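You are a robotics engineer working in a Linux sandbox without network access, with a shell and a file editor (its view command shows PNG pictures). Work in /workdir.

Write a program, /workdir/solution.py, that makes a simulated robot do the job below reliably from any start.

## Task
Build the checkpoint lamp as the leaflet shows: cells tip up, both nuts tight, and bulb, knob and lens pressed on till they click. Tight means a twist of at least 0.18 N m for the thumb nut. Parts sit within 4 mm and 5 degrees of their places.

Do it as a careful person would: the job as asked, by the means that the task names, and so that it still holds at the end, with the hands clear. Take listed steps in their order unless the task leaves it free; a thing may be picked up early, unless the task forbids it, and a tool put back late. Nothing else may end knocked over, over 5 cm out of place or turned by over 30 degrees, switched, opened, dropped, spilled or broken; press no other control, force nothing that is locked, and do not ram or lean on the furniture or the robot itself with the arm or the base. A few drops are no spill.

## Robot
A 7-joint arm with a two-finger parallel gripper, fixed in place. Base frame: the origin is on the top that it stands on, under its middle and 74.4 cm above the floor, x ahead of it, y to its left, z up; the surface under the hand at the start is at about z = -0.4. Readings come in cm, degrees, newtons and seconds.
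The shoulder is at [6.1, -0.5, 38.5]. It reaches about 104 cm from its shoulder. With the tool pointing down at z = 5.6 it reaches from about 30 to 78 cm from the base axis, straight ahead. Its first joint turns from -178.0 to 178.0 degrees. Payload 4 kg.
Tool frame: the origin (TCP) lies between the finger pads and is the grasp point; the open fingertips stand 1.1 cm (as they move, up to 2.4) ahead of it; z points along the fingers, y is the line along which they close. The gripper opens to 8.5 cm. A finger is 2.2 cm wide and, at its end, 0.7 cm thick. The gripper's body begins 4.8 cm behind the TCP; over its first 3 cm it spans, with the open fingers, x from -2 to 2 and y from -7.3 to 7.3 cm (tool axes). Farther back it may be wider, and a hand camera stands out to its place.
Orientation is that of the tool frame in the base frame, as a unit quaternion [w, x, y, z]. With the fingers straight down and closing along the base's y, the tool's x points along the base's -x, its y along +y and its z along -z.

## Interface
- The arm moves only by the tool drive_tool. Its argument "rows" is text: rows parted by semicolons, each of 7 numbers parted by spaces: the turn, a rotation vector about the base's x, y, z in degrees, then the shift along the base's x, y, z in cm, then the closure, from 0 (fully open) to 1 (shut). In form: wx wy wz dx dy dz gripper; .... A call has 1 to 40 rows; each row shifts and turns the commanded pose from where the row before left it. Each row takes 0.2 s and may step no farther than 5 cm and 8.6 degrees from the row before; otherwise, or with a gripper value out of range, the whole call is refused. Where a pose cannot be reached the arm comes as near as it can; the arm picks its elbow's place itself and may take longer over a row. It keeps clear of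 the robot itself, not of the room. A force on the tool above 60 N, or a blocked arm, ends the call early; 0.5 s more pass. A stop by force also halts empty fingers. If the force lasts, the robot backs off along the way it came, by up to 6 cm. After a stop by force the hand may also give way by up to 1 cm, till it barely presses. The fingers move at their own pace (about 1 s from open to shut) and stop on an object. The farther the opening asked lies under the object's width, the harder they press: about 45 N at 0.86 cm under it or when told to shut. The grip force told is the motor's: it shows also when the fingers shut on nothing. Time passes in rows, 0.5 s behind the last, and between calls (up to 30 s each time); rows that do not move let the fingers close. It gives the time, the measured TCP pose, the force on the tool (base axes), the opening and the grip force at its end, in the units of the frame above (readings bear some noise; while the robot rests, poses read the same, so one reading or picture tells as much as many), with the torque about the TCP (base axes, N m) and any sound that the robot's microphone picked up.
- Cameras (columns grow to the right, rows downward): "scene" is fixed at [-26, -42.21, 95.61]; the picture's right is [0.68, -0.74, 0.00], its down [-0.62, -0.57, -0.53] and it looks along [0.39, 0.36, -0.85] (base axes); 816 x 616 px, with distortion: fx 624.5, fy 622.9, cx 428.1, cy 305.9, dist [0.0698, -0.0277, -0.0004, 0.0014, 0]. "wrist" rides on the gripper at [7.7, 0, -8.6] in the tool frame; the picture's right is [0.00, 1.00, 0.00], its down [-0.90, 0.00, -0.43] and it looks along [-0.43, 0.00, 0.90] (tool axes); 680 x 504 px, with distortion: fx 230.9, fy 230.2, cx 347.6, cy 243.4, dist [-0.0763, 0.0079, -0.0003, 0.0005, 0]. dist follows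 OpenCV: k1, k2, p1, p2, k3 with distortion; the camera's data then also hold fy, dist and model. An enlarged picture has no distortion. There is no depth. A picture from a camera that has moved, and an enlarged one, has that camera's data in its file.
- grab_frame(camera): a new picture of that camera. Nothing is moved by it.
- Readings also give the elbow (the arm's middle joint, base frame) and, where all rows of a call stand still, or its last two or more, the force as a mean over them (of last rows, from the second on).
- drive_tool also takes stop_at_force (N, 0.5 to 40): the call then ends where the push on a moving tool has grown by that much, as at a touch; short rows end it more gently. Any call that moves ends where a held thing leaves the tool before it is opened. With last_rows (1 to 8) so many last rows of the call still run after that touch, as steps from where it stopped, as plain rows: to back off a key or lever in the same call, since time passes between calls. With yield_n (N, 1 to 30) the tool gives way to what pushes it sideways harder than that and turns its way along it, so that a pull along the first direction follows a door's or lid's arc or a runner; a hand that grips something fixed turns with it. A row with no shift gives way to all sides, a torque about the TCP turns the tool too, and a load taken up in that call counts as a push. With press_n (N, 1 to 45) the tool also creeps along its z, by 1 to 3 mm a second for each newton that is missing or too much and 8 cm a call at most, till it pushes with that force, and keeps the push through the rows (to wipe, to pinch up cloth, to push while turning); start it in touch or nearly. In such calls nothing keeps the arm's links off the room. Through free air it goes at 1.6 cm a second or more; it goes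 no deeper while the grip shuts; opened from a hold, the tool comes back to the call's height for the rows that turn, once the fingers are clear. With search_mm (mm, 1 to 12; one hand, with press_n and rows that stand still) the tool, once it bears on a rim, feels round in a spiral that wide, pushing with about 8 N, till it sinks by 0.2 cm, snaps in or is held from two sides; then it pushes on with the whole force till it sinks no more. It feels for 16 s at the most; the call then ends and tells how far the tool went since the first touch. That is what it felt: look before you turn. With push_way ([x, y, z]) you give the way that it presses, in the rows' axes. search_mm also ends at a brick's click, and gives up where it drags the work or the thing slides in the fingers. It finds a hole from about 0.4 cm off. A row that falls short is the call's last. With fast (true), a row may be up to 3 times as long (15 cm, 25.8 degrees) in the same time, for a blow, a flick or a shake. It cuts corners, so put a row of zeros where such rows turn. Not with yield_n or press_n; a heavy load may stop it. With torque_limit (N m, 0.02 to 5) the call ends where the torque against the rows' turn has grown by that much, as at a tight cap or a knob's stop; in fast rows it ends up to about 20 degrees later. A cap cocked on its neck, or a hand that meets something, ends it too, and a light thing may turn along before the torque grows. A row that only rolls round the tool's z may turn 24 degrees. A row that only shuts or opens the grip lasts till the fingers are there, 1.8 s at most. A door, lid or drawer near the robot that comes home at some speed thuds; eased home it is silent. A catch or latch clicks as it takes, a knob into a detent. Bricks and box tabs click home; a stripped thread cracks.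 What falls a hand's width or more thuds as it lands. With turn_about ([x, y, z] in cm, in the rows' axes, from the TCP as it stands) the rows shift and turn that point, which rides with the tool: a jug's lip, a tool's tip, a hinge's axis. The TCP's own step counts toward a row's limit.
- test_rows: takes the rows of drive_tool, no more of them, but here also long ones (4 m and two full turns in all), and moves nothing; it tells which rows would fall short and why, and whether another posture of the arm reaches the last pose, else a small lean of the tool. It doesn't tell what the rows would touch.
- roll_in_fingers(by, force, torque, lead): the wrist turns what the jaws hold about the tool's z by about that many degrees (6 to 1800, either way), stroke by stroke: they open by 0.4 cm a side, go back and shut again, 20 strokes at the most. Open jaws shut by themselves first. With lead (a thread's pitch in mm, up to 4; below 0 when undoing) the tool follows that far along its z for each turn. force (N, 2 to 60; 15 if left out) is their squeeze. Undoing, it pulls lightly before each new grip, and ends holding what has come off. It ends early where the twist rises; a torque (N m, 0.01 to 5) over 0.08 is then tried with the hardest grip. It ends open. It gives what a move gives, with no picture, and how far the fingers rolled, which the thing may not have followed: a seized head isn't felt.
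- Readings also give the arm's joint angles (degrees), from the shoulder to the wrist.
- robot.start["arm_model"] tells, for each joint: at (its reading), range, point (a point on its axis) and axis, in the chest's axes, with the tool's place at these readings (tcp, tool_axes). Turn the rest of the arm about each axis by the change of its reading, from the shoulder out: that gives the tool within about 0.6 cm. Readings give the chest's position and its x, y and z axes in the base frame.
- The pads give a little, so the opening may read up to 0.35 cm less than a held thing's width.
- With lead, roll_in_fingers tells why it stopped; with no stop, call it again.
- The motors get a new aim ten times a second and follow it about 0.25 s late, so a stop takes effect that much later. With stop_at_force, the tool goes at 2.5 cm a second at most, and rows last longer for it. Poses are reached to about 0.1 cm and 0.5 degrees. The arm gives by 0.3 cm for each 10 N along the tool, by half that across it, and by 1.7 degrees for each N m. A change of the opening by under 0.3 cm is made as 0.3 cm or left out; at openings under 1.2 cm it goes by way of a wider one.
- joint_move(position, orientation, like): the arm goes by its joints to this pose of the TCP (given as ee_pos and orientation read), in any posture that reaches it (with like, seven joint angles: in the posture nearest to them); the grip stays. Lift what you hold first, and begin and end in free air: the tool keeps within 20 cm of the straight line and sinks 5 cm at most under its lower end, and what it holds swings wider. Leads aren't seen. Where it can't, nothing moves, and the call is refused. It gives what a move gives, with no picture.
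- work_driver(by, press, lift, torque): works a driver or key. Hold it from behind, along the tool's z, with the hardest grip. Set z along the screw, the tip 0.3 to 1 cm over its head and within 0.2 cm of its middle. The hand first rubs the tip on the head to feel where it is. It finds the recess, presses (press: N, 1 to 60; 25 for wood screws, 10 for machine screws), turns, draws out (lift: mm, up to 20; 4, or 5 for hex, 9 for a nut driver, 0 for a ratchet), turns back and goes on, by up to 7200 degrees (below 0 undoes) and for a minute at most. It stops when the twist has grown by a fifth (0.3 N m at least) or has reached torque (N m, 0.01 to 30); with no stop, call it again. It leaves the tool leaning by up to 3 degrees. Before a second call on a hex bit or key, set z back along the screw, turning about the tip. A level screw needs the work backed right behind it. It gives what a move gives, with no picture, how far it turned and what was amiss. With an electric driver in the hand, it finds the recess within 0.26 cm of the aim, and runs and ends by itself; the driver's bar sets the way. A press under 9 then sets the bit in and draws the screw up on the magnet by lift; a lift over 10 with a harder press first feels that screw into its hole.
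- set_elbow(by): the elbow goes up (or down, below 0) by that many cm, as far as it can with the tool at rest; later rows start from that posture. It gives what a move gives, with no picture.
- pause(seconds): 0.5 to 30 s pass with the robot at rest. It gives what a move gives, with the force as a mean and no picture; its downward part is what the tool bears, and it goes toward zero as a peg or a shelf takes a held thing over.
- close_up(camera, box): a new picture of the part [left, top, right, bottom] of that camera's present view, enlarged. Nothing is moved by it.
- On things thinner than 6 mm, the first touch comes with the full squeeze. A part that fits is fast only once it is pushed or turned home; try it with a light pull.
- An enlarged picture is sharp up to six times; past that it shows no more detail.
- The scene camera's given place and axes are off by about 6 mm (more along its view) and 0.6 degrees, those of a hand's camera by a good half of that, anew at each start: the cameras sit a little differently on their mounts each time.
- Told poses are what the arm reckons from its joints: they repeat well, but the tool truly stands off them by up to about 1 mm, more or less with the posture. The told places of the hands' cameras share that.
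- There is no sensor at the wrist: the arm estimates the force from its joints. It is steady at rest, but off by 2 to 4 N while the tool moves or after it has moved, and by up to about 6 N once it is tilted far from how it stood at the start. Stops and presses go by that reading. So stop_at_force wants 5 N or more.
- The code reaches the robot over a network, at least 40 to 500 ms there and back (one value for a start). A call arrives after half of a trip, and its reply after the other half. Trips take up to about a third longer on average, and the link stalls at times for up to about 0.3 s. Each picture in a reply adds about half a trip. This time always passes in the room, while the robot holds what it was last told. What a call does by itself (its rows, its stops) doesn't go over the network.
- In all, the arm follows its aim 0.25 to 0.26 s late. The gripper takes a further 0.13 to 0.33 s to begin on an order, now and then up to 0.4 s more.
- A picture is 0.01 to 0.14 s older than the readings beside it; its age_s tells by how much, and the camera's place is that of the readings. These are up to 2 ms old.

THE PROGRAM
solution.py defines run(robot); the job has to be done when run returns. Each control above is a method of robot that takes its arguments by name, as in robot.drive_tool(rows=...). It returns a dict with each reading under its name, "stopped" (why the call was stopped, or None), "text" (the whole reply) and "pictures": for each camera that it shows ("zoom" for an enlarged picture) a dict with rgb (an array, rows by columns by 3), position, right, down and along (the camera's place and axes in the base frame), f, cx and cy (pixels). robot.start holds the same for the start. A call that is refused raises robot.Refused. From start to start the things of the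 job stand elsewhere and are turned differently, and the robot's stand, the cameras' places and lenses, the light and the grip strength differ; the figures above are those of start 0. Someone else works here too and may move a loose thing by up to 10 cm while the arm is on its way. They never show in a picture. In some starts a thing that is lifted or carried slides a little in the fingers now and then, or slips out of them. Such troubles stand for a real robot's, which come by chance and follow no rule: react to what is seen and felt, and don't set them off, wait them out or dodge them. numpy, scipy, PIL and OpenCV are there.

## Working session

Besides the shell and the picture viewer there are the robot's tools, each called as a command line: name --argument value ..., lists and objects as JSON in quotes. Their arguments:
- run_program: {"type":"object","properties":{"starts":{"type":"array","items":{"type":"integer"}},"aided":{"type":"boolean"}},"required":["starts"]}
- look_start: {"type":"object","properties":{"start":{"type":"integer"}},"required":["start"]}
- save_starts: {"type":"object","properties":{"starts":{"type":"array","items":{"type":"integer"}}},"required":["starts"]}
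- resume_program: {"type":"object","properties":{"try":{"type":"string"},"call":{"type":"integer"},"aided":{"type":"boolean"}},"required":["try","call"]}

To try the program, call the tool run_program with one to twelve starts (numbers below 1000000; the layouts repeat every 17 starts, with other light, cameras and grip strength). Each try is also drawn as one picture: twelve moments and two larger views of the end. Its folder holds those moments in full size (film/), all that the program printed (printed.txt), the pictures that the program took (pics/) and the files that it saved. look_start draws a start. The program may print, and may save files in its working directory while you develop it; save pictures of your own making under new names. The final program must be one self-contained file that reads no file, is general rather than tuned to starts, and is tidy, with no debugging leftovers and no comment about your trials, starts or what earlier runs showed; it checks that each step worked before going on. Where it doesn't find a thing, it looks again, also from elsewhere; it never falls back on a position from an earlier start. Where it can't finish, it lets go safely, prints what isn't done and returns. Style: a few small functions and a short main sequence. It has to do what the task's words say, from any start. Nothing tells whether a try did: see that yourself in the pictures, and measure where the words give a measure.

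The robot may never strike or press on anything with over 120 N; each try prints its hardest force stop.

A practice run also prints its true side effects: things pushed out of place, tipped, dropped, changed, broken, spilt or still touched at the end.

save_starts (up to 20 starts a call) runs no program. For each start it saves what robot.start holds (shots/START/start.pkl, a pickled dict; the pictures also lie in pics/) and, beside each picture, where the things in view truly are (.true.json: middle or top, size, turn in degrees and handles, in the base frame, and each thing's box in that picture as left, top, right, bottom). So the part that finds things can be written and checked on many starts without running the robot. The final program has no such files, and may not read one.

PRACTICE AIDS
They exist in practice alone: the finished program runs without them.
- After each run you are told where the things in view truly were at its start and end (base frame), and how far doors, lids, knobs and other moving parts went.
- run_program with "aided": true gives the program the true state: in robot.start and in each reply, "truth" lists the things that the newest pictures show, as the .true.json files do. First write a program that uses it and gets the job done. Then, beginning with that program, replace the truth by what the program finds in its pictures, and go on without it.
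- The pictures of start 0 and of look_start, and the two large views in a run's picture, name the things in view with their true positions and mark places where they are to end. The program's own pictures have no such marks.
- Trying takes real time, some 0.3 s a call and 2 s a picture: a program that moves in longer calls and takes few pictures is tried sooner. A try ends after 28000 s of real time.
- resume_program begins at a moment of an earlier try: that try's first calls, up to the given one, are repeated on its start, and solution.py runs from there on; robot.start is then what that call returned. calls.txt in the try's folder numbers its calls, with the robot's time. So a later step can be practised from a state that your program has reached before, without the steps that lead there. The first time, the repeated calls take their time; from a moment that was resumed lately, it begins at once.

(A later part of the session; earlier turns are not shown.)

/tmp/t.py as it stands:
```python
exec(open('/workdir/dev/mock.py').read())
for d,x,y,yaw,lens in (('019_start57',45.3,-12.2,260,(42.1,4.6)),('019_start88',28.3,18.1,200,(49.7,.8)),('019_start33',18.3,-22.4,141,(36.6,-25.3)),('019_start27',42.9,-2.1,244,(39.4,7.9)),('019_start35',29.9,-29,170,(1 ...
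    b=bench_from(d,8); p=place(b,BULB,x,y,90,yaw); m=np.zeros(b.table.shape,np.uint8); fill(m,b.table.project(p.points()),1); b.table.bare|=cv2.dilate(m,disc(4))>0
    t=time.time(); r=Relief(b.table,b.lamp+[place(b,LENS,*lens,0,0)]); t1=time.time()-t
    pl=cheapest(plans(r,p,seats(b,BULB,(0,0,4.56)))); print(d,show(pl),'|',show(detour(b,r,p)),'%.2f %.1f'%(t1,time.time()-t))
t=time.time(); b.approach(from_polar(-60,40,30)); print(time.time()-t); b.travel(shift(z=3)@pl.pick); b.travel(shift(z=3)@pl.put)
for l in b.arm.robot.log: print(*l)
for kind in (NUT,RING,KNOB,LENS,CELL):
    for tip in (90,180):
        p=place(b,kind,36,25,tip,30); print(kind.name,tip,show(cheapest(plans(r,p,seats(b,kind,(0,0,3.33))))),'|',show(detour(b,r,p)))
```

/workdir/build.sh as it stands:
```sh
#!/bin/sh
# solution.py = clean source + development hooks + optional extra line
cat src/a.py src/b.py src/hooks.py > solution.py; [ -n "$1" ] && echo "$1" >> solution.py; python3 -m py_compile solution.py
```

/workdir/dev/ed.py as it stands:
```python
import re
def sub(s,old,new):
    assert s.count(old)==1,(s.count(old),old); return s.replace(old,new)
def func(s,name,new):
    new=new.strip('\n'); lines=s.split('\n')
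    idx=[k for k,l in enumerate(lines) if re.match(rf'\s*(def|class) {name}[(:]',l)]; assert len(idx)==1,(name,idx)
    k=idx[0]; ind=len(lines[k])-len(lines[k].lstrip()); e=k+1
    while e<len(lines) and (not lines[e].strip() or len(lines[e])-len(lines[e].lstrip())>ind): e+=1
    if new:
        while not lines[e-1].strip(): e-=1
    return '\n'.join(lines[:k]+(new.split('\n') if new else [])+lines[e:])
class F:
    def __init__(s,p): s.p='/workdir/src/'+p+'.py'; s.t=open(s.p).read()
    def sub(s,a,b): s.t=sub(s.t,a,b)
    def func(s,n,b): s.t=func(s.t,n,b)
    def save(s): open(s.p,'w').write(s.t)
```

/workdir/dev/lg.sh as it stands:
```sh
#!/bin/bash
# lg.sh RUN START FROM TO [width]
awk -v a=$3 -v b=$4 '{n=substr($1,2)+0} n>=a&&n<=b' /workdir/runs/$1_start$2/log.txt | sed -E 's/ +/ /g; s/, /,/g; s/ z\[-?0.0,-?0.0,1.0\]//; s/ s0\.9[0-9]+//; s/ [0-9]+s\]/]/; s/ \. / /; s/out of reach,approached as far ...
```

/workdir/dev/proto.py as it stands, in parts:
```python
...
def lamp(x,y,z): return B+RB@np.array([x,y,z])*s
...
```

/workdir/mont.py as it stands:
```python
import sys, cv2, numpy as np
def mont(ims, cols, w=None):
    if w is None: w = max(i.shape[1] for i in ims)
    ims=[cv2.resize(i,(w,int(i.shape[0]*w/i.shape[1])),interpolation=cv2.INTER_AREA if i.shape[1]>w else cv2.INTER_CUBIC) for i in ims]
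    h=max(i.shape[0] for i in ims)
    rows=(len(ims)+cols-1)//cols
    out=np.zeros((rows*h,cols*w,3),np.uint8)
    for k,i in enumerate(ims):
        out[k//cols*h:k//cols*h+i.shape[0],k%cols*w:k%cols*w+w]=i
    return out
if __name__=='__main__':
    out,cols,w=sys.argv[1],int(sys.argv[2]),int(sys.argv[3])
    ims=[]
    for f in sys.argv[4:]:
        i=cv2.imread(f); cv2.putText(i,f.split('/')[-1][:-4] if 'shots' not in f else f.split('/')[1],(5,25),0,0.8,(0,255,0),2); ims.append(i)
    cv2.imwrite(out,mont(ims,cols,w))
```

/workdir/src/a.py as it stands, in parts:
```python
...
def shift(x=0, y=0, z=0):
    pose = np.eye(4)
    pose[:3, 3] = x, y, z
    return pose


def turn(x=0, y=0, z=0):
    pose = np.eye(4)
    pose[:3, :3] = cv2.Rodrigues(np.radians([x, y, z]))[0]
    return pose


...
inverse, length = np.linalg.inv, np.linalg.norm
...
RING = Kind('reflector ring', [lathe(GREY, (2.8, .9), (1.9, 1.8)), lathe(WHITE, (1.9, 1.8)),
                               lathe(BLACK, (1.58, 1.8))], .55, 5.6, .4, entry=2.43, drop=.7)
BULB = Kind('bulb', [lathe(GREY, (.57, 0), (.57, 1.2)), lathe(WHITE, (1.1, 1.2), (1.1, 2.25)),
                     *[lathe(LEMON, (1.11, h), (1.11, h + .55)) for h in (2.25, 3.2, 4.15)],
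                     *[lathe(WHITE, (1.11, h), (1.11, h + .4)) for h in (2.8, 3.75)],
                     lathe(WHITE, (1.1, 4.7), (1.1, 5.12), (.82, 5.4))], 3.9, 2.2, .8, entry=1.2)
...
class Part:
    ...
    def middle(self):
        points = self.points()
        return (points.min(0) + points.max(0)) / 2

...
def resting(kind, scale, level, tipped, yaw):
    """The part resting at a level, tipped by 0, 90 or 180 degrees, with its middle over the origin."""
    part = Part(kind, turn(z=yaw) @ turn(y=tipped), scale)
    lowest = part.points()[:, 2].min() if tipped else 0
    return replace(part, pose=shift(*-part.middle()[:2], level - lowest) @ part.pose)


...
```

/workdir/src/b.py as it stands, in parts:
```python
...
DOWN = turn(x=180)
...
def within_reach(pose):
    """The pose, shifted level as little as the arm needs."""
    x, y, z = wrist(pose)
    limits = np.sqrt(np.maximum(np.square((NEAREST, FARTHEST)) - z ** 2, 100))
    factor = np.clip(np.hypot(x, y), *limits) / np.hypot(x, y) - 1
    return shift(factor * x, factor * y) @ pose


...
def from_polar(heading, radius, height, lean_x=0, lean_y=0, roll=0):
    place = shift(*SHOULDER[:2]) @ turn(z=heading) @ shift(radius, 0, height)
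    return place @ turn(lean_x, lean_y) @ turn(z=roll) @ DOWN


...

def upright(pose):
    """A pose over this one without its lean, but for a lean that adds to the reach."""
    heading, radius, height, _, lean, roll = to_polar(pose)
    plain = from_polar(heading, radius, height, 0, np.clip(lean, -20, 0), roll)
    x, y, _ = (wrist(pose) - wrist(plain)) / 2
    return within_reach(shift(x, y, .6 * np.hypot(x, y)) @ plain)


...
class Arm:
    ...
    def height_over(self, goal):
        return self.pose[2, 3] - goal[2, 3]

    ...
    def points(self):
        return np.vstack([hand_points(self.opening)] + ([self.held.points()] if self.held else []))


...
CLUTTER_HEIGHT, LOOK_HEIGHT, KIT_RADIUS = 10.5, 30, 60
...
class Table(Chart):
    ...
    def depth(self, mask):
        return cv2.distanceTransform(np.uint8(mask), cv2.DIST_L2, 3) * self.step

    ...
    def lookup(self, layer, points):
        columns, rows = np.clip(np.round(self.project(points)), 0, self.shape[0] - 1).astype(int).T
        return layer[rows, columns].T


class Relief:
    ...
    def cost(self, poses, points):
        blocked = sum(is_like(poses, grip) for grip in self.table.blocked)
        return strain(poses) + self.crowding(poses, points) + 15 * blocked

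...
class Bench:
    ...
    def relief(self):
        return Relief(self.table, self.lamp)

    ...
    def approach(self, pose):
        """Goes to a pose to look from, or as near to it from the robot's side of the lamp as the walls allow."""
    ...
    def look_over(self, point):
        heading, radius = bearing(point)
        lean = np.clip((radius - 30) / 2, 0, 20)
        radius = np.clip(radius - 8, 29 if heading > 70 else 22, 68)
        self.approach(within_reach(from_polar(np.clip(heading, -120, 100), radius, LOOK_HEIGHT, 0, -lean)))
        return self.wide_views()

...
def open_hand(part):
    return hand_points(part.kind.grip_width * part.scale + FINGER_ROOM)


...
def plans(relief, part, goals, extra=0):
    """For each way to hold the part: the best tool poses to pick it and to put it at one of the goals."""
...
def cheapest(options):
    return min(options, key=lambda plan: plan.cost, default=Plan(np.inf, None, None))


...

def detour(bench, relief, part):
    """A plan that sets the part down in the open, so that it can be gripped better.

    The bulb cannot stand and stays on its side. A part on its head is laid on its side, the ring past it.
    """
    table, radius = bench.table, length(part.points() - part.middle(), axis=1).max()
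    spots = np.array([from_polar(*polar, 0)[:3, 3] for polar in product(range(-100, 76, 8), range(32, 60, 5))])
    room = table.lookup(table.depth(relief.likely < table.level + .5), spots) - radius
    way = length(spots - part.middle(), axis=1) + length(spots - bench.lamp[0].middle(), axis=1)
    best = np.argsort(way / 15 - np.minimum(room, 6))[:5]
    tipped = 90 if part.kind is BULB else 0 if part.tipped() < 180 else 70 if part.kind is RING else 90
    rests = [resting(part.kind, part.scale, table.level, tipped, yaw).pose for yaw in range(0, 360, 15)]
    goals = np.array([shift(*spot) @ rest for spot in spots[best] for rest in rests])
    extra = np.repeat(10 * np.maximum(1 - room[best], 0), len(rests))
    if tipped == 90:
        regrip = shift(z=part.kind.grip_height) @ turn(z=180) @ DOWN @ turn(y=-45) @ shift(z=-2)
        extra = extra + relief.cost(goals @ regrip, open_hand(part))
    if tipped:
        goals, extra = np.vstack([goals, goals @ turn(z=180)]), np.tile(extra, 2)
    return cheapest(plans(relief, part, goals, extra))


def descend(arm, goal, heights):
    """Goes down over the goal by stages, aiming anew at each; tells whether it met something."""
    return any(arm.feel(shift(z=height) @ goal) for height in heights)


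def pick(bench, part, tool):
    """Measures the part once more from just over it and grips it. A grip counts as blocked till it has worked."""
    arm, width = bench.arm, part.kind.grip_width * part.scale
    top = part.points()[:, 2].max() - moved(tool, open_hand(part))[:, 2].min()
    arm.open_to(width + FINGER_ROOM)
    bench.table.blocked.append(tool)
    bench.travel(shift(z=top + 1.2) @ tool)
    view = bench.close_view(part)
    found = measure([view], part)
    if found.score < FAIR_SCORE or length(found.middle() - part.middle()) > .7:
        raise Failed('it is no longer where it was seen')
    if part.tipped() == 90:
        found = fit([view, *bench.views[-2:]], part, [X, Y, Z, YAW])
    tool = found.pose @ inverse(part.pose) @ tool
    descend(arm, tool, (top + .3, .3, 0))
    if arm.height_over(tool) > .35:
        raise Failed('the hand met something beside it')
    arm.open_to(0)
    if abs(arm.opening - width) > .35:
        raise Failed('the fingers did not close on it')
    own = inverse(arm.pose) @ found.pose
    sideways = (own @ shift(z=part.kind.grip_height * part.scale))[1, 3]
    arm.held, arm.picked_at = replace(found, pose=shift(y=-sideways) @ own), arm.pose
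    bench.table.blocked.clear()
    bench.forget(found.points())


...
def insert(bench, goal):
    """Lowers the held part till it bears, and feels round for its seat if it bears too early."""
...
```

```bash
cd /workdir && python3 - <<'EOF'
import sys; sys.path.insert(0,'/workdir/dev')
from ed import *
b=F('b')
b.sub('''def upright(pose):''','''def reaching_lean(radius):
    return -np.clip((radius - 22) / 2, 0, 20)


def upright(pose):''')
b.sub("np.clip(lean, -20, 0), roll)","np.clip(lean, reaching_lean(radius), 0), roll)")
b.sub('''        lean = np.clip((radius - 30) / 2, 0, 20)
        radius = np.clip(radius - 8, 29 if heading > 70 else 22, 68)
        self.approach(within_reach(from_polar(np.clip(heading, -120, 100), radius, LOOK_HEIGHT, 0, -lean)))
''','''        heading, radius = np.clip(heading, -120, 100), np.clip(radius - 8, 29 if heading > 70 else 22, 68)
        self.approach(within_reach(from_polar(heading, radius, LOOK_HEIGHT, 0, reaching_lean(radius))))
''')
b.func('detour','''def detour(bench, relief, part):
    """A plan that sets the part down in the open, so that it can be gripped better.

    The bulb cannot stand and stays on its side. A part on its head is laid on its side, the ring past it.
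    """
    table, radius = bench.table, length(part.points() - part.middle(), axis=1).max()
    spots = np.array([from_polar(*polar, 0)[:3, 3] for polar in product(range(-100, 76, 8), range(32, 60, 5))])
    room = table.lookup(table.depth(relief.likely < table.level + .5), spots) - radius
    way = length(spots - part.middle(), axis=1) + length(spots - bench.lamp[0].middle(), axis=1)
    tipped = 90 if part.kind is BULB else 0 if part.tipped() < 180 else 70 if part.kind is RING else 90
    rests = [resting(part.kind, part.scale, table.level, tipped, yaw).pose for yaw in range(0, 360, 15)]
    goals = np.array([shift(*spot) @ rest for spot in spots for rest in rests])
    extra = np.repeat(way / 15 - np.minimum(room, 6) + 10 * np.maximum(1 - room, 0), len(rests))
    if tipped == 90:
        regrip = shift(z=part.kind.grip_height) @ turn(z=180) @ DOWN @ turn(y=-45) @ shift(z=-2)
        extra += relief.cost(goals @ regrip, open_hand(part))
    best = np.argsort(extra)[:144]
    goals, extra = goals[best], extra[best] - extra.min()
    if tipped:
        goals, extra = np.vstack([goals, goals @ turn(z=180)]), np.tile(extra, 2)
    return cheapest(plans(relief, part, goals, extra))
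''')
b.save()
EOF
python3 /tmp/t.py | head -5; ./build.sh "$(cat src/drops.py)"; dev/lg.sh 019 35 370 440 200 | grep "cheapest\|PRINT\|TOUCH"
```

```text
019_start57 133.2 [-19.  41.   2.  -0.  -0.  99.] [ 49.  42.  12. -71. -55. 127.] | 0.3 [-19.  41.   2.  -5.  -1.  99.] [-12.  51.   2.   0.   5.  -3.] 0.13 2.0
019_start88 108.3 [ 40.  27.   3.  -9. -23. -20.] [ 52.  46.  13. -65.  -2.  92.] | 0.4 [ 40.  28.   2.   0.   0. -20.] [ 69.  56.   2.   0.   0. -39.] 0.11 2.2
019_start33 111.8 [-63.  24.   2.  10. -23.  24.] [ -4.  26.  12.  60.  25. -68.] | 0.0 [-62.  25.   2.  -0.   0.  23.] [-75.  36.   2.   0.  -0. -45.] 0.09 2.0
019_start27 120.0 [  -5.   37.    3.    9.   -4. -111.] [ 49.  35.  13.   4. -80.   3.] | 1.8 [-5. 37.  3. -0.  0. 69.] [-12.  51.   3.  -0.   0.  -3.] 0.09 2.0
019_start35 15.6 [-52.  36.   2.  17. -18.  42.] [ -2.  31.  13.  58.  30. -63.] | 7.5 [-52.  37.   2.  -3.   4.  42.] [-35.  46.   2.   2.   5. -25.] 0.10 1.9
[372] cheapest -> <plan 13.0 [-52.0,36.0,2.0,23.0,-26.0,42.0] [-1.0,31.0,13.0,49.0,25.0,-63.0]>
[372] cheapest -> <plan 17.5 [-52.0,37.0,2.0,0.0,0.0,-139.0] [-39.0,43.0,2.0,0.0,-0.0,144.0]>
[379] drive 10 stop_a=6 [28.06,-28.62,3.58] F [0.2,-0.6,0.3] Tz 0.15 w 2.88 q [-94,64,-17,139,34,-35,47] STOP 8: TOUCH
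[380] drive 5 stop_a=6 [28.07,-28.65,3.59] F [-1.7,-1.3,0.1] Tz 0.17 w 2.88 q [-94,64,-17,138,34,-35,46] STOP 3: TOUCH
[380] PRINT bulb: the hand met something beside it
[394] cheapest -> <plan 28.0 [-52.0,36.0,2.0,24.0,-26.0,42.0] [-1.0,30.0,13.0,49.0,25.0,-63.0]>
[394] cheapest -> <plan 14.2 [-51.0,37.0,2.0,-3.0,4.0,-139.0] [-39.0,43.0,2.0,3.0,4.0,144.0]>
[403] drive 10 stop_a=6 [28.9,-28.84,3.53] F [1.3,-1.6,-0.3] Tz 0.04 w 2.88 q [-46,51,5,118,-2,15,-138] STOP 8: TOUCH
[404] drive 5 stop_a=6 [28.93,-28.87,3.53] F [0.9,-0.5,-1.1] Tz 0.13 w 2.88 q [-46,51,5,118,-3,15,-138] STOP 3: TOUCH
[404] PRINT bulb: the hand met something beside it
[420] cheapest -> <plan 27.1 [-52.0,36.0,2.0,24.0,-26.0,42.0] [-1.0,30.0,13.0,49.0,25.0,-63.0]>
[420] cheapest -> <plan 27.6 [-52.0,37.0,2.0,0.0,0.0,-139.0] [-39.0,43.0,2.0,0.0,-0.0,144.0]>
```

```bash
cd /workdir && ls runs/019_start35/fit0[34]*bulb.jpg | tr '\n' ' '; python3 mont.py m.png 3 450 runs/019_start35/fit037[5-9]_bulb.jpg runs/019_start35/fit040[0-2]_bulb.jpg runs/019_start35/fit042[3-9]_bulb.jpg; dev/lg.sh 019 35 425 432 150
```

```text
runs/019_start35/fit0372_bulb.jpg runs/019_start35/fit0377_bulb.jpg runs/019_start35/fit0394_bulb.jpg runs/019_start35/fit0401_bulb.jpg runs/019_start35/fit0420_bulb.jpg runs/019_start35/fit0425_bulb.jpg runs/019_start35/fit0451_bulb.jpg [425] fit <bulb [ 32.48 -29.48 0.71] z[-0.985,0.171,0.0] yaw170.2 sc0.72> d [-0. -0. 0.31 0.03 -0.05 0. ] 
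[425] measure bulb score 0.44
[425] fit <bulb [ 32.48 -29.47 0.72] z[-0.985,0.171,0.0] yaw170.1 sc0.76> d [-0. 0. 0.26 0.03 -0.05 0.01] 
[426] drive 5 stop_a=6 [28.12,-28.75,4.64] F [-2.7,-0.8,0.6] Tz 0.33 w 2.88 q [-94,62,-18,139,34,-33,46] 
[427] drive 10 stop_a=6 [28.13,-28.74,2.73] F [-1.5,-1.8,-0.1] Tz 0.45 w 2.88 q [-94,66,-17,138,34,-35,48] 
[428] drive 2 stop_a=6 [28.11,-28.72,2.47] F [-1.5,-1.8,-1.5] Tz 0.35 w 2.88 q [-94,66,-17,137,34,-36,48] 
[429] drive 1 [28.11,-28.71,2.48] F [-1.6,-1.8,-1.5] Tz 0.36 w 2.04 q [-94,66,-17,137,34,-36,48] 
[429] pick -> 
[430] drive 10 [28.05,-28.79,16.59] F [-0.8,-0.7,-1.1] Tz 0.07 w 2.04 q [-52,26,1,141,2,-7,40] 
[431] joint [32.38,-15.44,19.21] F [0.1,-1.4,-1.3] Tz 0.13 w 2.04 q [-29,17,2,142,-3,8,6] 
[432] joint [34.71,-4.26,21.76] F [-0.4,-0.6,-1.8] Tz 0.02 w 2.04 q [-8,13,1,136,-1,25,-35] 
```

View /workdir/m.png

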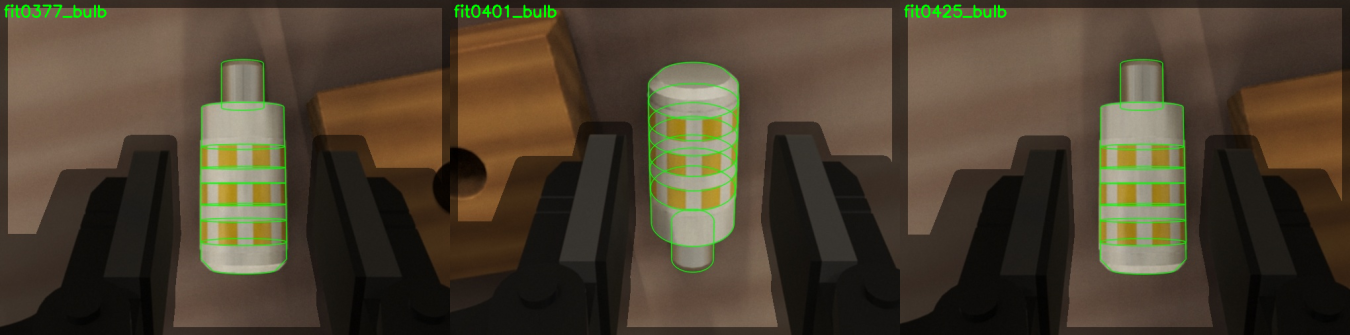

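```bash
cd /workdir && python3 - <<'EOF'
import sys; sys.path.insert(0,'/workdir/dev')
from ed import *
b=F('b')
b.sub('''    descend(arm, tool, (top + .3, .3, 0))
    if arm.height_over(tool) > .35:
        raise Failed''','''    for sidestep in (0, .35, -.35):
        descend(arm, tool @ shift(y=sidestep), (top + .4, .3, 0))
        if arm.height_over(tool) < .35:
            break
    else:
        raise Failed''')
b.save()
EOF
./build.sh "$(cat src/drops.py)"
```

```text
(no output)
```

run_program --starts '[103,105,106,108,112,116,117,118]' --aided true

```text
start 103: the program ran to its end; ended at 2229 s after 925 calls; force stops 0; side effects: none; picture: runs/020_start103/film.png
truly, at the start (base frame, cm): lamp base middle [35.7, 0.7, 4.3], turned 76.0 degrees; lamp cell middle [43.6, -16.9, 2.5], turned -148.0 degrees; lamp cell middle [27.2, -20.4, 2.5], turned -128.0 degrees; lamp cell middle [37.9, -16.0, 2.5], turned -156.0 degrees; lamp cell middle [48.1, -26.7, 2.5], turned 176.0 degrees; lamp cover middle [39.4, 37.3, 2.4], turned 164.0 degrees; reflector ring middle [12.2, 44.4, 0.5], turned 137.0 degrees; thumb nut middle [14.4, 12.7, 0.4], turned 160.0 degrees; thumb nut middle [20.6, 14.3, 0.4], turned -8.0 degrees; plug-in bulb middle [29.9, -29.0, 0.7], turned -10.0 degrees; amber lens middle [14.8, -27.6, 4.3], turned 7.0 degrees; switch knob middle [32.2, 16.9, 0.5], turned 16.0 degrees; bulb block middle [28.5, -33.7, 0.7], turned -89.0 degrees; leaflet middle [57.9, 6.7, 12.5], turned -89.0 degrees
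truly, at the end (base frame, cm): lamp base middle [35.7, 0.7, 4.3], turned 76.0 degrees; lamp cell middle [27.1, -24.0, 1.2], turned 180.0 degrees; lamp cell middle [34.7, -20.0, 1.2], turned 140.0 degrees; lamp cover middle [35.6, 0.7, 7.0], turned 76.0 degrees; thumb nut middle [37.5, 7.9, 8.7], turned 20.0 degrees; thumb nut middle [34.0, -6.5, 8.7], turned 83.0 degrees; plug-in bulb middle [29.9, -29.9, 0.7], turned -90.0 degrees; amber lens middle [35.6, 0.7, 12.2], turned 86.0 degrees; switch knob middle [40.7, 4.7, 8.3], turned -24.0 degrees; leaflet middle [57.9, 6.7, 12.5], turned -89.0 degrees
190 cover: it is no longer where it was seen
545 bulb: the hand met something beside it
574 bulb: the hand met something beside it
603 bulb: the hand met something beside it
633 bulb: the hand met something beside it
664 bulb: the hand met something beside it
693 bulb: the hand met something beside it
722 bulb: the hand met something beside it
751 bulb: the hand met something beside it
751 GAVE UP bulb
925 The lamp is built.

start 105: the program ran to its end; ended at 807 s after 351 calls; force stops 0; side effects: none; picture: runs/020_start105/film.png
truly, at the start (base frame, cm): lamp base middle [35.7, 35.0, 4.4], turned 94.0 degrees; lamp cell middle [21.6, 0.3, 2.5], turned -160.0 degrees; lamp cell middle [22.6, 9.0, 2.5], turned -100.0 degrees; lamp cell middle [39.3, 11.8, 2.5], turned 90.0 degrees; lamp cell middle [21.3, 17.1, 2.5], turned -147.0 degrees; lamp cover middle [41.7, 72.5, 2.4], turned 114.0 degrees; reflector ring middle [16.6, 65.0, 0.5], turned 166.0 degrees; thumb nut middle [14.4, 42.8, 0.4], turned -53.0 degrees; thumb nut middle [36.5, 51.4, 0.4], turned 12.0 degrees; plug-in bulb middle [28.3, 18.1, 0.7], turned 20.0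 degrees; amber lens middle [49.7, 0.8, 4.4], turned 75.0 degrees; switch knob middle [19.5, 40.4, 0.4], turned -49.0 degrees
truly, at the end (base frame, cm): 
194 cover: it is no longer where it was seen
351 tolist()} {to_polar(x.put).round().tolist()}>"
                                                         ~~~~~~~~^^^^^^^^
  File "solution.py", line 514, in to_polar
    heading, radius = bearing(pose[:3, 3])
                              ~~~~^^^^^^^
TypeError: 'NoneType' object is not subscriptable

start 106: the program ran to its end; ended at 6191 s after 2034 calls; force stops 0; side effects: none; picture: runs/020_start106/film.png
truly, at the start (base frame, cm): lamp base middle [28.4, -16.4, 4.3], turned -104.0 degrees; lamp cell middle [29.8, -34.0, 2.3], turned 46.0 degrees; lamp cell middle [13.0, -47.4, 2.3], turned 160.0 degrees; lamp cell middle [21.4, -38.3, 2.3], turned -130.0 degrees; lamp cover middle [41.9, 6.2, 2.2], turned -105.0 degrees; reflector ring middle [39.1, 24.0, 0.2], turned -110.0 degrees; thumb nut middle [28.4, 21.8, 0.1], turned 87.0 degrees; thumb nut middle [25.6, 12.0, 0.1], turned -83.0 degrees; plug-in bulb middle [13.7, -40.5, 0.4], turned -16.0 degrees; amber lens middle [32.0, -59.3, 4.3], turned 93.0 degrees; switch knob middle [51.2, 7.9, 0.1], turned 127.0 degrees; bulb block middle [18.3, -52.8, 0.4], turned -105.0 degrees; leaflet middle [52.6, -23.8, 13.3], turned -105.0 degrees
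truly, at the end (base frame, cm): lamp base middle [28.4, -16.4, 4.3], turned -104.0 degrees; lamp cell middle [34.7, -34.9, 0.9], turned 79.0 degrees; lamp cell middle [20.5, -32.8, 0.9], turned -171.0 degrees; lamp cover middle [28.3, -16.4, 7.1], turned -105.0 degrees; reflector ring middle [28.3, -16.5, 8.5], turned 99.0 degrees; thumb nut middle [26.5, -24.1, 8.9], turned -163.0 degrees; thumb nut middle [30.4, -8.7, 8.9], turned 1.0 degrees; plug-in bulb middle [8.9, -40.6, 0.4], turned -132.0 degrees; amber lens middle [31.2, -61.8, 4.3], turned 94.0 degrees; switch knob middle [11.5, 21.2, 0.1], turned -3.0 degrees; leaflet middle [52.7, -23.8, 13.3], turned -105.0 degrees
239 cover: it is nowhere to be seen
296 cover: it is nowhere to be seen
357 cover: it is nowhere to be seen
404 cover: it is nowhere to be seen
460 cover: it is nowhere to be seen
524 cover: it is nowhere to be seen
791 reflector ring: it slipped out of the fingers
844 reflector ring: it is nowhere to be seen
977 bulb: it is nowhere to be seen
1012 bulb: it is nowhere to be seen
1057 bulb: it is nowhere to be seen
1105 bulb: it is nowhere to be seen
1151 bulb: it is nowhere to be seen
1199 bulb: it is nowhere to be seen
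1245 bulb: it is nowhere to be seen
1245 GAVE UP bulb
1315 knob: it does not click
1379 knob: it does not click
1423 knob: it slipped out of the fingers
1516 knob: it does not click
1522 knob: it slipped out of the fingers
1606 knob: the arm did not get there
1635 knob: the arm did not get there
1635 GAVE UP knob
1689 lens: it is nowhere to be seen
1750 lens: it is nowhere to be seen
1799 lens: it is nowhere to be seen
1852 lens: it is nowhere to be seen
1905 lens: it is nowhere to be seen
1962 lens: it is nowhere to be seen
2017 lens: it is nowhere to be seen
2017 GAVE UP lens
2020 Not done: lens

start 108: the program ran to its end; ended at 671 s after 312 calls; force stops 0; side effects: none; picture: runs/020_start108/film.png
truly, at the start (base frame, cm): lamp base middle [35.2, 31.2, 3.9], turned 107.0 degrees; lamp cell middle [52.3, 7.4, 2.0], turned 112.0 degrees; lamp cell middle [15.7, 20.4, 2.0], turned 84.0 degrees; lamp cell middle [13.5, 27.1, 2.0], turned 14.0 degrees; lamp cell middle [21.0, 7.4, 2.0], turned 84.0 degrees; lamp cover middle [43.7, 71.0, 1.9], turned 138.0 degrees; reflector ring middle [14.1, 70.1, 0.0], turned -51.0 degrees; thumb nut middle [17.4, 44.2, -0.1], turned -69.0 degrees; thumb nut middle [21.9, 57.5, -0.1], turned -130.0 degrees; plug-in bulb middle [45.3, -12.2, 0.2], turned 80.0 degrees; amber lens middle [42.1, 4.6, 3.9], turned 163.0 degrees; switch knob middle [24.5, 51.0, 0.0], turned 31.0 degrees; leaflet middle [57.6, 35.6, 13.3], turned -90.0 degrees; bulb block middle [31.0, -2.0, 0.2], turned -87.0 degrees
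truly, at the end (base frame, cm): 
312 tolist()} {to_polar(x.put).round().tolist()}>"
                                                         ~~~~~~~~^^^^^^^^
  File "solution.py", line 514, in to_polar
    heading, radius = bearing(pose[:3, 3])
                              ~~~~^^^^^^^
TypeError: 'NoneType' object is not subscriptable

start 112: the program ran to its end; ended at 786 s after 342 calls; force stops 0; side effects: none; picture: runs/020_start112/film.png
truly, at the start (base frame, cm): lamp base middle [29.7, 27.3, 4.8], turned -28.0 degrees; lamp cell middle [26.4, 11.2, 2.8], turned -127.0 degrees; lamp cell middle [22.9, 3.3, 2.8], turned 107.0 degrees; lamp cell middle [31.1, 0.8, 2.8], turned -58.0 degrees; lamp cell middle [47.5, -11.8, 2.8], turned -81.0 degrees; lamp cover middle [37.1, 53.8, 2.7], turned -89.0 degrees; reflector ring middle [16.6, 52.3, 0.8], turned 30.0 degrees; thumb nut middle [48.6, 59.3, 0.7], turned 76.0 degrees; thumb nut middle [26.9, 44.9, 0.7], turned -78.0 degrees; plug-in bulb middle [42.9, -2.1, 1.0], turned 64.0 degrees; amber lens middle [39.4, 7.9, 4.8], turned -176.0 degrees; switch knob middle [24.9, 53.9, 0.7], turned -151.0 degrees; leaflet middle [58.4, 28.7, 12.9], turned -88.0 degrees
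truly, at the end (base frame, cm): 
190 cover: it slipped out of the fingers
342 tolist()} {to_polar(x.put).round().tolist()}>"
                                                         ~~~~~~~~^^^^^^^^
  File "solution.py", line 514, in to_polar
    heading, radius = bearing(pose[:3, 3])
                              ~~~~^^^^^^^
TypeError: 'NoneType' object is not subscriptable

start 116: the program ran to its end; ended at 6010 s after 1879 calls; force stops 0; side effects: none; picture: runs/020_start116/film.png
truly, at the start (base frame, cm): lamp base middle [16.7, -23.1, 4.3], turned 52.0 degrees; lamp cell middle [-7.2, -44.9, 2.4], turned 160.0 degrees; lamp cell middle [-4.9, -24.9, 2.4], turned -68.0 degrees; lamp cell middle [8.7, -60.9, 2.4], turned -104.0 degrees; lamp cell middle [-12.0, -41.9, 2.4], turned 114.0 degrees; lamp cover middle [39.9, -12.3, 2.3], turned -38.0 degrees; reflector ring middle [33.3, 12.9, 0.4], turned -114.0 degrees; thumb nut middle [26.0, -31.1, 0.3], turned -5.0 degrees; thumb nut middle [45.2, 1.3, 0.3], turned 91.0 degrees; plug-in bulb middle [9.3, -69.6, 0.6], turned -73.0 degrees; amber lens middle [3.7, -39.0, 4.3], turned -34.0 degrees; switch knob middle [5.3, -18.2, 0.3], turned -4.0 degrees; leaflet middle [35.2, -45.9, 12.9], turned -130.0 degrees
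truly, at the end (base frame, cm): lamp base middle [17.5, -24.4, 4.3], turned 42.0 degrees; lamp cell middle [-6.8, -40.2, 1.1], turned 175.0 degrees; lamp cell middle [-8.9, -26.5, 1.1], turned -71.0 degrees; lamp cover middle [17.4, -24.6, 7.1], turned 42.0 degrees; reflector ring middle [17.3, -24.5, 8.4], turned 135.0 degrees; thumb nut middle [11.8, -29.5, 8.9], turned -70.0 degrees; thumb nut middle [45.7, 18.0, 0.8], turned 109.0 degrees; plug-in bulb middle [9.0, -67.6, 0.6], turned 16.0 degrees; amber lens middle [3.7, -39.1, 4.3], turned -34.0 degrees; switch knob middle [4.9, -18.4, 0.3], turned -4.0 degrees; stub aerial middle [41.9, 18.6, 3.8], turned -130.0 degrees; battery pack middle [52.6, 12.8, 3.7], turned -130.0 degrees; battery pack middle [56.6, 9.5, 3.7], turned -130.0 degrees; stub aerial middle [44.6, 21.8, 3.8], turned -130.0 degrees
427 thumb nut: it is nowhere to be seen
547 thumb nut: it is nowhere to be seen
635 thumb nut: it is nowhere to be seen
731 thumb nut: it is nowhere to be seen
818 thumb nut: it is nowhere to be seen
871 thumb nut: it is nowhere to be seen
957 thumb nut: it is nowhere to be seen
957 GAVE UP thumb nut
1033 reflector ring: it is nowhere to be seen
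1138 bulb: the arm did not get there
1177 bulb: the arm did not get there
1216 bulb: the arm did not get there
1255 bulb: the arm did not get there
1294 bulb: the arm did not get there
1333 bulb: the arm did not get there
1372 bulb: the arm did not get there
1372 GAVE UP bulb
1418 knob: the arm did not get there
1449 knob: the arm did not get there
1479 knob: the arm did not get there
1510 knob: the arm did not get there
1542 knob: the arm did not get there
1572 knob: the arm did not get there
1604 knob: the arm did not get there
1604 GAVE UP knob
1655 lens: the arm did not get there
1701 lens: it is nowhere to be seen
1734 lens: it is nowhere to be seen
1767 lens: it is nowhere to be seen
1800 lens: it is nowhere to be seen
1839 lens: it is nowhere to be seen
1872 lens: it is nowhere to be seen
1872 GAVE UP lens
1875 Not done: lens

start 117: the program ran to its end; ended at 4095 s after 1381 calls; force stops 0; side effects: none; picture: runs/020_start117/film.png
truly, at the start (base frame, cm): lamp base middle [40.0, 27.7, 4.4], turned 10.0 degrees; lamp cell middle [63.8, 52.4, 2.5], turned 140.0 degrees; lamp cell middle [74.2, 40.4, 2.5], turned 70.0 degrees; lamp cell middle [63.7, 42.1, 2.5], turned 124.0 degrees; lamp cell middle [50.3, 42.4, 2.5], turned -52.0 degrees; lamp cover middle [12.2, 36.1, 2.4], turned 5.0 degrees; reflector ring middle [16.2, 21.9, 0.5], turned 165.0 degrees; thumb nut middle [37.4, 10.3, 0.4], turned 165.0 degrees; thumb nut middle [-4.1, 29.7, 0.4], turned 117.0 degrees; plug-in bulb middle [58.1, 29.5, 0.7], turned 59.0 degrees; amber lens middle [62.7, 18.5, 4.4], turned -24.0 degrees; switch knob middle [43.3, 43.2, 0.5], turned 59.0 degrees
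truly, at the end (base frame, cm): lamp base middle [40.1, 27.8, 4.4], turned 10.0 degrees; lamp cell middle [74.3, 37.2, 2.4], turned 50.0 degrees; lamp cell middle [46.5, 40.1, 1.2], turned -59.0 degrees; lamp cover middle [40.0, 27.8, 7.1], turned 10.0 degrees; thumb nut middle [47.5, 29.1, 8.9], turned -27.0 degrees; thumb nut middle [32.8, 26.5, 8.9], turned -112.0 degrees; plug-in bulb middle [50.9, 9.3, 0.7], turned -102.0 degrees; amber lens middle [40.0, 27.8, 12.2], turned -18.0 degrees; switch knob middle [52.8, 15.4, 0.5], turned 104.0 degrees
135 cell: it slipped out of the fingers
569 bulb: it is nowhere to be seen
614 bulb: it is nowhere to be seen
660 bulb: it is nowhere to be seen
705 bulb: it is nowhere to be seen
751 bulb: it is nowhere to be seen
796 bulb: it is nowhere to be seen
842 bulb: it is nowhere to be seen
842 GAVE UP bulb
911 knob: it does not click
969 knob: it does not click
1026 knob: it does not click
1083 knob: it does not click
1141 knob: it does not click
1198 knob: it does not click
1255 knob: it does not click
1255 GAVE UP knob
1322 lens: it is nowhere to be seen
1367 The lamp is built.

start 118: the program ran to its end; ended at 1090 s after 428 calls; force stops 0; side effects: none; picture: runs/020_start118/film.png
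truly, at the start (base frame, cm): lamp base middle [31.2, -0.9, 3.8], turned -81.0 degrees; lamp cell middle [14.9, -32.9, 1.9], turned 162.0 degrees; lamp cell middle [25.3, -28.3, 1.9], turned 8.0 degrees; lamp cell middle [49.6, -30.6, 1.9], turned 171.0 degrees; lamp cell middle [31.4, -46.7, 1.9], turned 2.0 degrees; lamp cover middle [39.5, 25.6, 1.8], turned -93.0 degrees; reflector ring middle [16.8, 29.3, -0.1], turned -68.0 degrees; thumb nut middle [28.8, 18.9, -0.2], turned -17.0 degrees; thumb nut middle [28.2, 26.7, -0.2], turned -12.0 degrees; plug-in bulb middle [18.3, -22.4, 0.1], turned -39.0 degrees; amber lens middle [36.6, -25.3, 3.8], turned 77.0 degrees; switch knob middle [44.6, -7.1, -0.1], turned 144.0 degrees; battery pack middle [43.4, 50.8, 3.5], turned -93.0 degrees; battery pack middle [37.8, 51.1, 3.5], turned -93.0 degrees; leaflet middle [58.7, -4.3, 11.8], turned -93.0 degrees; battery block middle [40.8, 55.1, -0.1], turned -93.0 degrees
truly, at the end (base frame, cm): 
100 cell: the arm did not get there
125 cell: the arm did not get there
151 cell: the arm did not get there
177 cell: the arm did not get there
277 cell: the arm did not get there
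427 tolist()} {to_polar(x.put).round().tolist()}>"
                                                         ~~~~~~~~^^^^^^^^
  File "solution.py", line 514, in to_polar
    heading, radius = bearing(pose[:3, 3])
                              ~~~~^^^^^^^
TypeError: 'NoneType' object is not subscriptable
```

```bash
cd /workdir; for s in 103 105 106 108 112 116 117 118; do echo -n "== $s: "; grep LOCATED runs/020_start$s/log.txt | sed -E 's/^\[([0-9]+) [0-9]+s\] +LOCATED (thumb |reflector )?/\1 /; s/ true .* tilt / T/; s/ off.*//; s/tipped //; s/score 0//' | awk '{k=$2 $3 $5; if(k!=p) printf "%s; ", $0; p=k}'; echo; done; grep -h REFUSED runs/020_start*/log.txt | sed -E 's/^\[[0-9 s]+\] +\. //' | sort | uniq -c | sort -rn | head -12; grep -c leant runs/020_start*/log.txt
```

```text
== 103: 49 cell 0 .52 T0; 186 cover 0 .63 T0; 262 nut 0 .64 T0; 472 ring 0 .49 T0; 531 bulb 90 .49 T90; 760 knob 0 .57 T0; 792 knob 90 .54 T90; 831 knob 0 .46 T0; 871 lens 0 .56 T0; 
== 105: 52 cell 0 .66 T0; 189 cover 0 .58 T0; 277 nut 0 .54 T0; 351 nut 180 .39 T0; 
== 106: 51 cell 0 .54 T0; 183 cover 0 .52 T0; 575 nut 0 .61 T0; 748 ring 0 .41 T0; 891 bulb 90 .43 T90; 1253 knob 0 .58 T0; 1284 knob 90 .52 T90; 1447 knob 180 .51 T180; 1485 knob 90 .45 T90; 1646 lens 0 .60 T0; 
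== 108: 50 cell 0 .62 T0; 199 cover 0 .57 T0; 264 nut 0 .54 T0; 312 nut 180 .37 T0; 
== 112: 50 cell 0 .67 T0; 181 cover 0 .45 T0; 240 nut 0 .65 T0; 342 nut 180 .35 T0; 
== 116: 63 cell 0 .43 T0; 214 cover 0 .50 T0; 274 nut 0 .57 T0; 966 ring 0 .43 T0; 1086 bulb 90 .57 T90; 1380 knob 0 .52 T0; 1412 knob 90 .35 T0; 1613 lens 0 .59 T0; 
== 117: 49 cell 0 .52 T0; 197 cover 0 .59 T0; 257 nut 0 .66 T0; 410 ring 0 .46 T0; 474 bulb 90 .53 T90; 850 knob 0 .58 T0; 883 knob 90 .69 T90; 1263 lens 0 .63 T0; 
== 118: 67 cell 0 .55 T0; 96 cell 90 .39 T90; 199 cell 0 .45 T0; 273 cell 90 .46 T90; 301 cell 0 .48 T0; 334 cover 0 .49 T0; 395 nut 0 .48 T0; 427 nut 180 .36 T0; 
      6 REFUSED joint_move [11. 44. 30.] [ 83.  17.   0. 108.   0.  43.  -0.] it found no way there; nothing moved
      2 REFUSED joint_move [13.  8. 31.] [ 52. -23.   0. 143.   0.  60.  48.] it found no way there; nothing moved
      2 REFUSED joint_move [13.  8. 31.] [ 51. -23.   0. 143.   0.  60.  49.] it found no way there; nothing moved
      1 REFUSED joint_move [37.  6. 22.] [ 12.  16.   0. 131.   3.  26. -48.] it found no way there; nothing moved
      1 REFUSED joint_move [34. 24. 21.] [ 43.  20.   0. 127.   6.  24. -62.] it found no way there; nothing moved
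      1 REFUSED joint_move [34. 24. 21.] [ 43.  20.   0. 127.   6.  23. -63.] it found no way there; nothing moved
      1 REFUSED joint_move [33.  2. 23.] [  6.  11.   0. 136.   2.  28. -45.] it found no way there; nothing moved
      1 REFUSED joint_move [22. -5. 30.] [-17. -13.   0. 138.  -0.  54.  20.] it found no way there; nothing moved
      1 REFUSED joint_move [22. -5. 30.] [-17. -12.   0. 138.   0.  54.  20.] it found no way there; nothing moved
      1 REFUSED joint_move [-8. 32. 14.] [114.  33.  -0. 125.   0.  22.  45.] it found no way there; nothing moved
      1 REFUSED joint_move [-6. 33. 14.] [110.  33.  -0. 125.   0.  22.   3.] it found no way there; nothing moved
      1 REFUSED joint_move [-6. 31. 15.] [112.  30.  -0. 127.   0.  23.  13.] it found no way there; nothing moved
runs/020_start103/log.txt:0
runs/020_start105/log.txt:0
runs/020_start106/log.txt:0
runs/020_start108/log.txt:0
runs/020_start112/log.txt:0
runs/020_start116/log.txt:0
runs/020_start117/log.txt:0
runs/020_start118/log.txt:0
```

```bash
cd /workdir && dev/lg.sh 020 118 97 100 230 | grep -v "FAILED\|PRINT\|locate\|LOCATED\|fit <"; echo; dev/lg.sh 020 116 1135 1138 230| grep -v "FAILED\|PRINT\|locate\|LOCATED\|fit <"; echo;  dev/lg.sh 020 116 1415 1418 230| grep -v "FAILED\|PRINT\|locate\|LOCATED\|fit <"; echo; dev/lg.sh 020 116 1652 1655 230| grep -v "FAILED\|PRINT\|locate\|LOCATED\|fit <"
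```

```text
[97] drive 1 [16.23,-30.44,13.18] F [0.9,-0.9,0.9] Tz -0.01 w 3.92 q [-72,32,0,130,0,18,45] 
[98] joint [8.51,-32.19,14.23] F [4.5,0.1,-1.3] Tz -0.1 w 3.92 q [-87,29,0,136,-5,8,30] 
[99] joint [11.43,-35.99,11.36] F [1.6,-1.2,-0.9] Tz -0.05 w 3.92 q [-92,40,0,145,27,-29,5] 
[100] drive 11 stop_a=10 [11.5,-35.47,11.06] F [1.7,-1.4,0.3] Tz -0.07 w 3.92 q [-100,42,-10,145,13,-28,20] OOR: row 1 (row 1: joint 4 at its end (1 is at the shoulder); short by 0.4 cm and 0.0 degrees)

[1135] joint [33.13,-61.67,29.77] F [-29.3,5.2,-1.0] Tz -1.04 w 8.53 q [-69,39,-1,75,-4,42,2] 
[1136] drive 3 stop_a=10 [33.27,-61.46,29.83] F [2.8,-2.0,1.8] Tz 0.09 w 8.53 q [-69,39,-2,75,-5,43,2] STOP 2: TOUCH
[1137] drive 3 stop_a=10 [32.87,-61.47,29.81] F [1.8,0.3,1.3] Tz 0.08 w 8.53 q [-68,39,-1,74,-4,44,1] STOP 2: TOUCH
[1138] drive 3 stop_a=10 [32.81,-61.45,29.84] F [0.6,0.7,1.1] Tz 0.02 w 8.53 q [-68,39,-1,74,-4,44,2] STOP 2: TOUCH

[1415] joint [-1.4,-24.23,17.19] F [2.3,-0.6,3.7] Tz -0.04 w 2.35 q [-109,20,-1,142,-1,16,59] 
[1416] joint [-9.22,-21.48,18.87] F [2.8,-2.0,1.4] Tz 0.1 w 2.35 q [-128,17,-1,140,-1,20,73] 
[1417] joint [-5.13,-26.05,15.11] F [2.5,-1.7,1.6] Tz 0.2 w 2.35 q [-138,31,3,144,-84,27,168] 
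[1418] drive 17 stop_a=10 [-4.63,-25.61,14.63] F [1.6,-1.2,2.4] Tz 0.04 w 2.35 q [-162,36,-28,145,-90,9,174] OOR: row 2 (row 2: joint 4,7 at its end (1 is at the shoulder); short by 1.1 cm and 0.0 degrees)

[1652] joint [32.04,-62.38,30.17] F [-2.8,17.7,3.2] Tz 0.18 w 8.53 q [-68,39,0,75,0,42,0] 
[1653] joint [32.02,-62.39,30.16] F [-2.0,16.0,2.7] Tz 0.17 w 8.53 q [-68,39,0,75,0,42,0] 
[1654] drive 1 stop_a=10 [31.96,-62.51,30.26] F [2.8,-1.2,3.0] Tz 0.15 w 8.53 q [-68,38,0,76,0,41,0] STOP 1: TOUCH
[1655] drive 1 stop_a=10 [31.9,-62.34,30.23] F [3.3,-0.3,1.8] Tz -0.06 w 8.53 q [-68,39,0,75,0,43,1] STOP 1: TOUCH
```

```bash
cd /workdir && python3 mont.py m.png 3 450 $(ls runs/020_start116/map*.png | sed -n '3p;7p;9p') $(ls runs/020_start106/map*.png | sed -n '3p;4p;9p'); dev/lg.sh 020 116 1096 1135 150 | grep "find_l\|unseen\|PRINT" | cut -c1-100; dev/lg.sh 020 106 190 240 150 | grep "find_l\|unseen\|PRINT" | cut -c1-100 | head -12
```

```text
[1097] PRINT bulb: DROP
[1105] find_loose bulb -> <bulb [ 9.8 -70.25 0.6 ] z[-0.274,0.962,0.0] yaw105.9 sc0.61>
[1112] find_loose bulb -> <bulb [ 9.79 -70.21 0.6 ] z[-0.278,0.961,0.0] yaw106.1 sc0.56>
[1122] find_loose bulb -> <bulb [ 9.75 -70.17 0.6 ] z[-0.28,0.96,0.0] yaw106.3 sc0.23>
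[1122] find_loose bulb -> <bulb [ -7.75 -41.54 0.6 ] z[0.137,0.991,0.0] yaw82.1 sc0.06>
[1122] unseen_spot -> [ 0.7 -39.61 0. ]
[1127] find_loose bulb -> <bulb [ -6.75 -42.03 4.7 ] z[0.0,0.0,-1.0] yaw180.0 sc0.07>
[1127] unseen_spot -> [-23.3 -63.61 0. ]
[1131] find_loose bulb -> <bulb [ -6.75 -42.03 4.7 ] z[0.0,0.0,-1.0] yaw180.0 sc0.07>
[1131] unseen_spot -> [ 40.7 -71.61 0. ]
[195] PRINT cover: DROP
[201] find_loose cover -> <cover [43.71 5.57 -0.63] yaw-103.6 sc0.59>
[207] find_loose cover -> <cover [43.7 5.52 -0.63] yaw-103.6 sc0.51>
[215] find_loose cover -> <cover [43.67 5.56 -0.63] yaw-108.2 sc0.31>
[215] find_loose cover -> <cover [37.47 41.18 -0.63] yaw-90.2 sc0.06>
[215] unseen_spot -> [61.88 10.11 0. ]
[221] find_loose cover -> <cover [37.47 41.18 -0.63] yaw-90.2 sc0.06>
[221] unseen_spot -> [13.88 18.11 0. ]
[225] find_loose cover -> <cover [35.77 41.15 -0.63] yaw79.2 sc0.05>
[225] unseen_spot -> [ 17.88 -17.89 0. ]
[229] find_loose cover -> <cover [35.77 41.15 -0.63] yaw79.2 sc0.05>
[229] unseen_spot -> [37.88 42.11 0. ]
```

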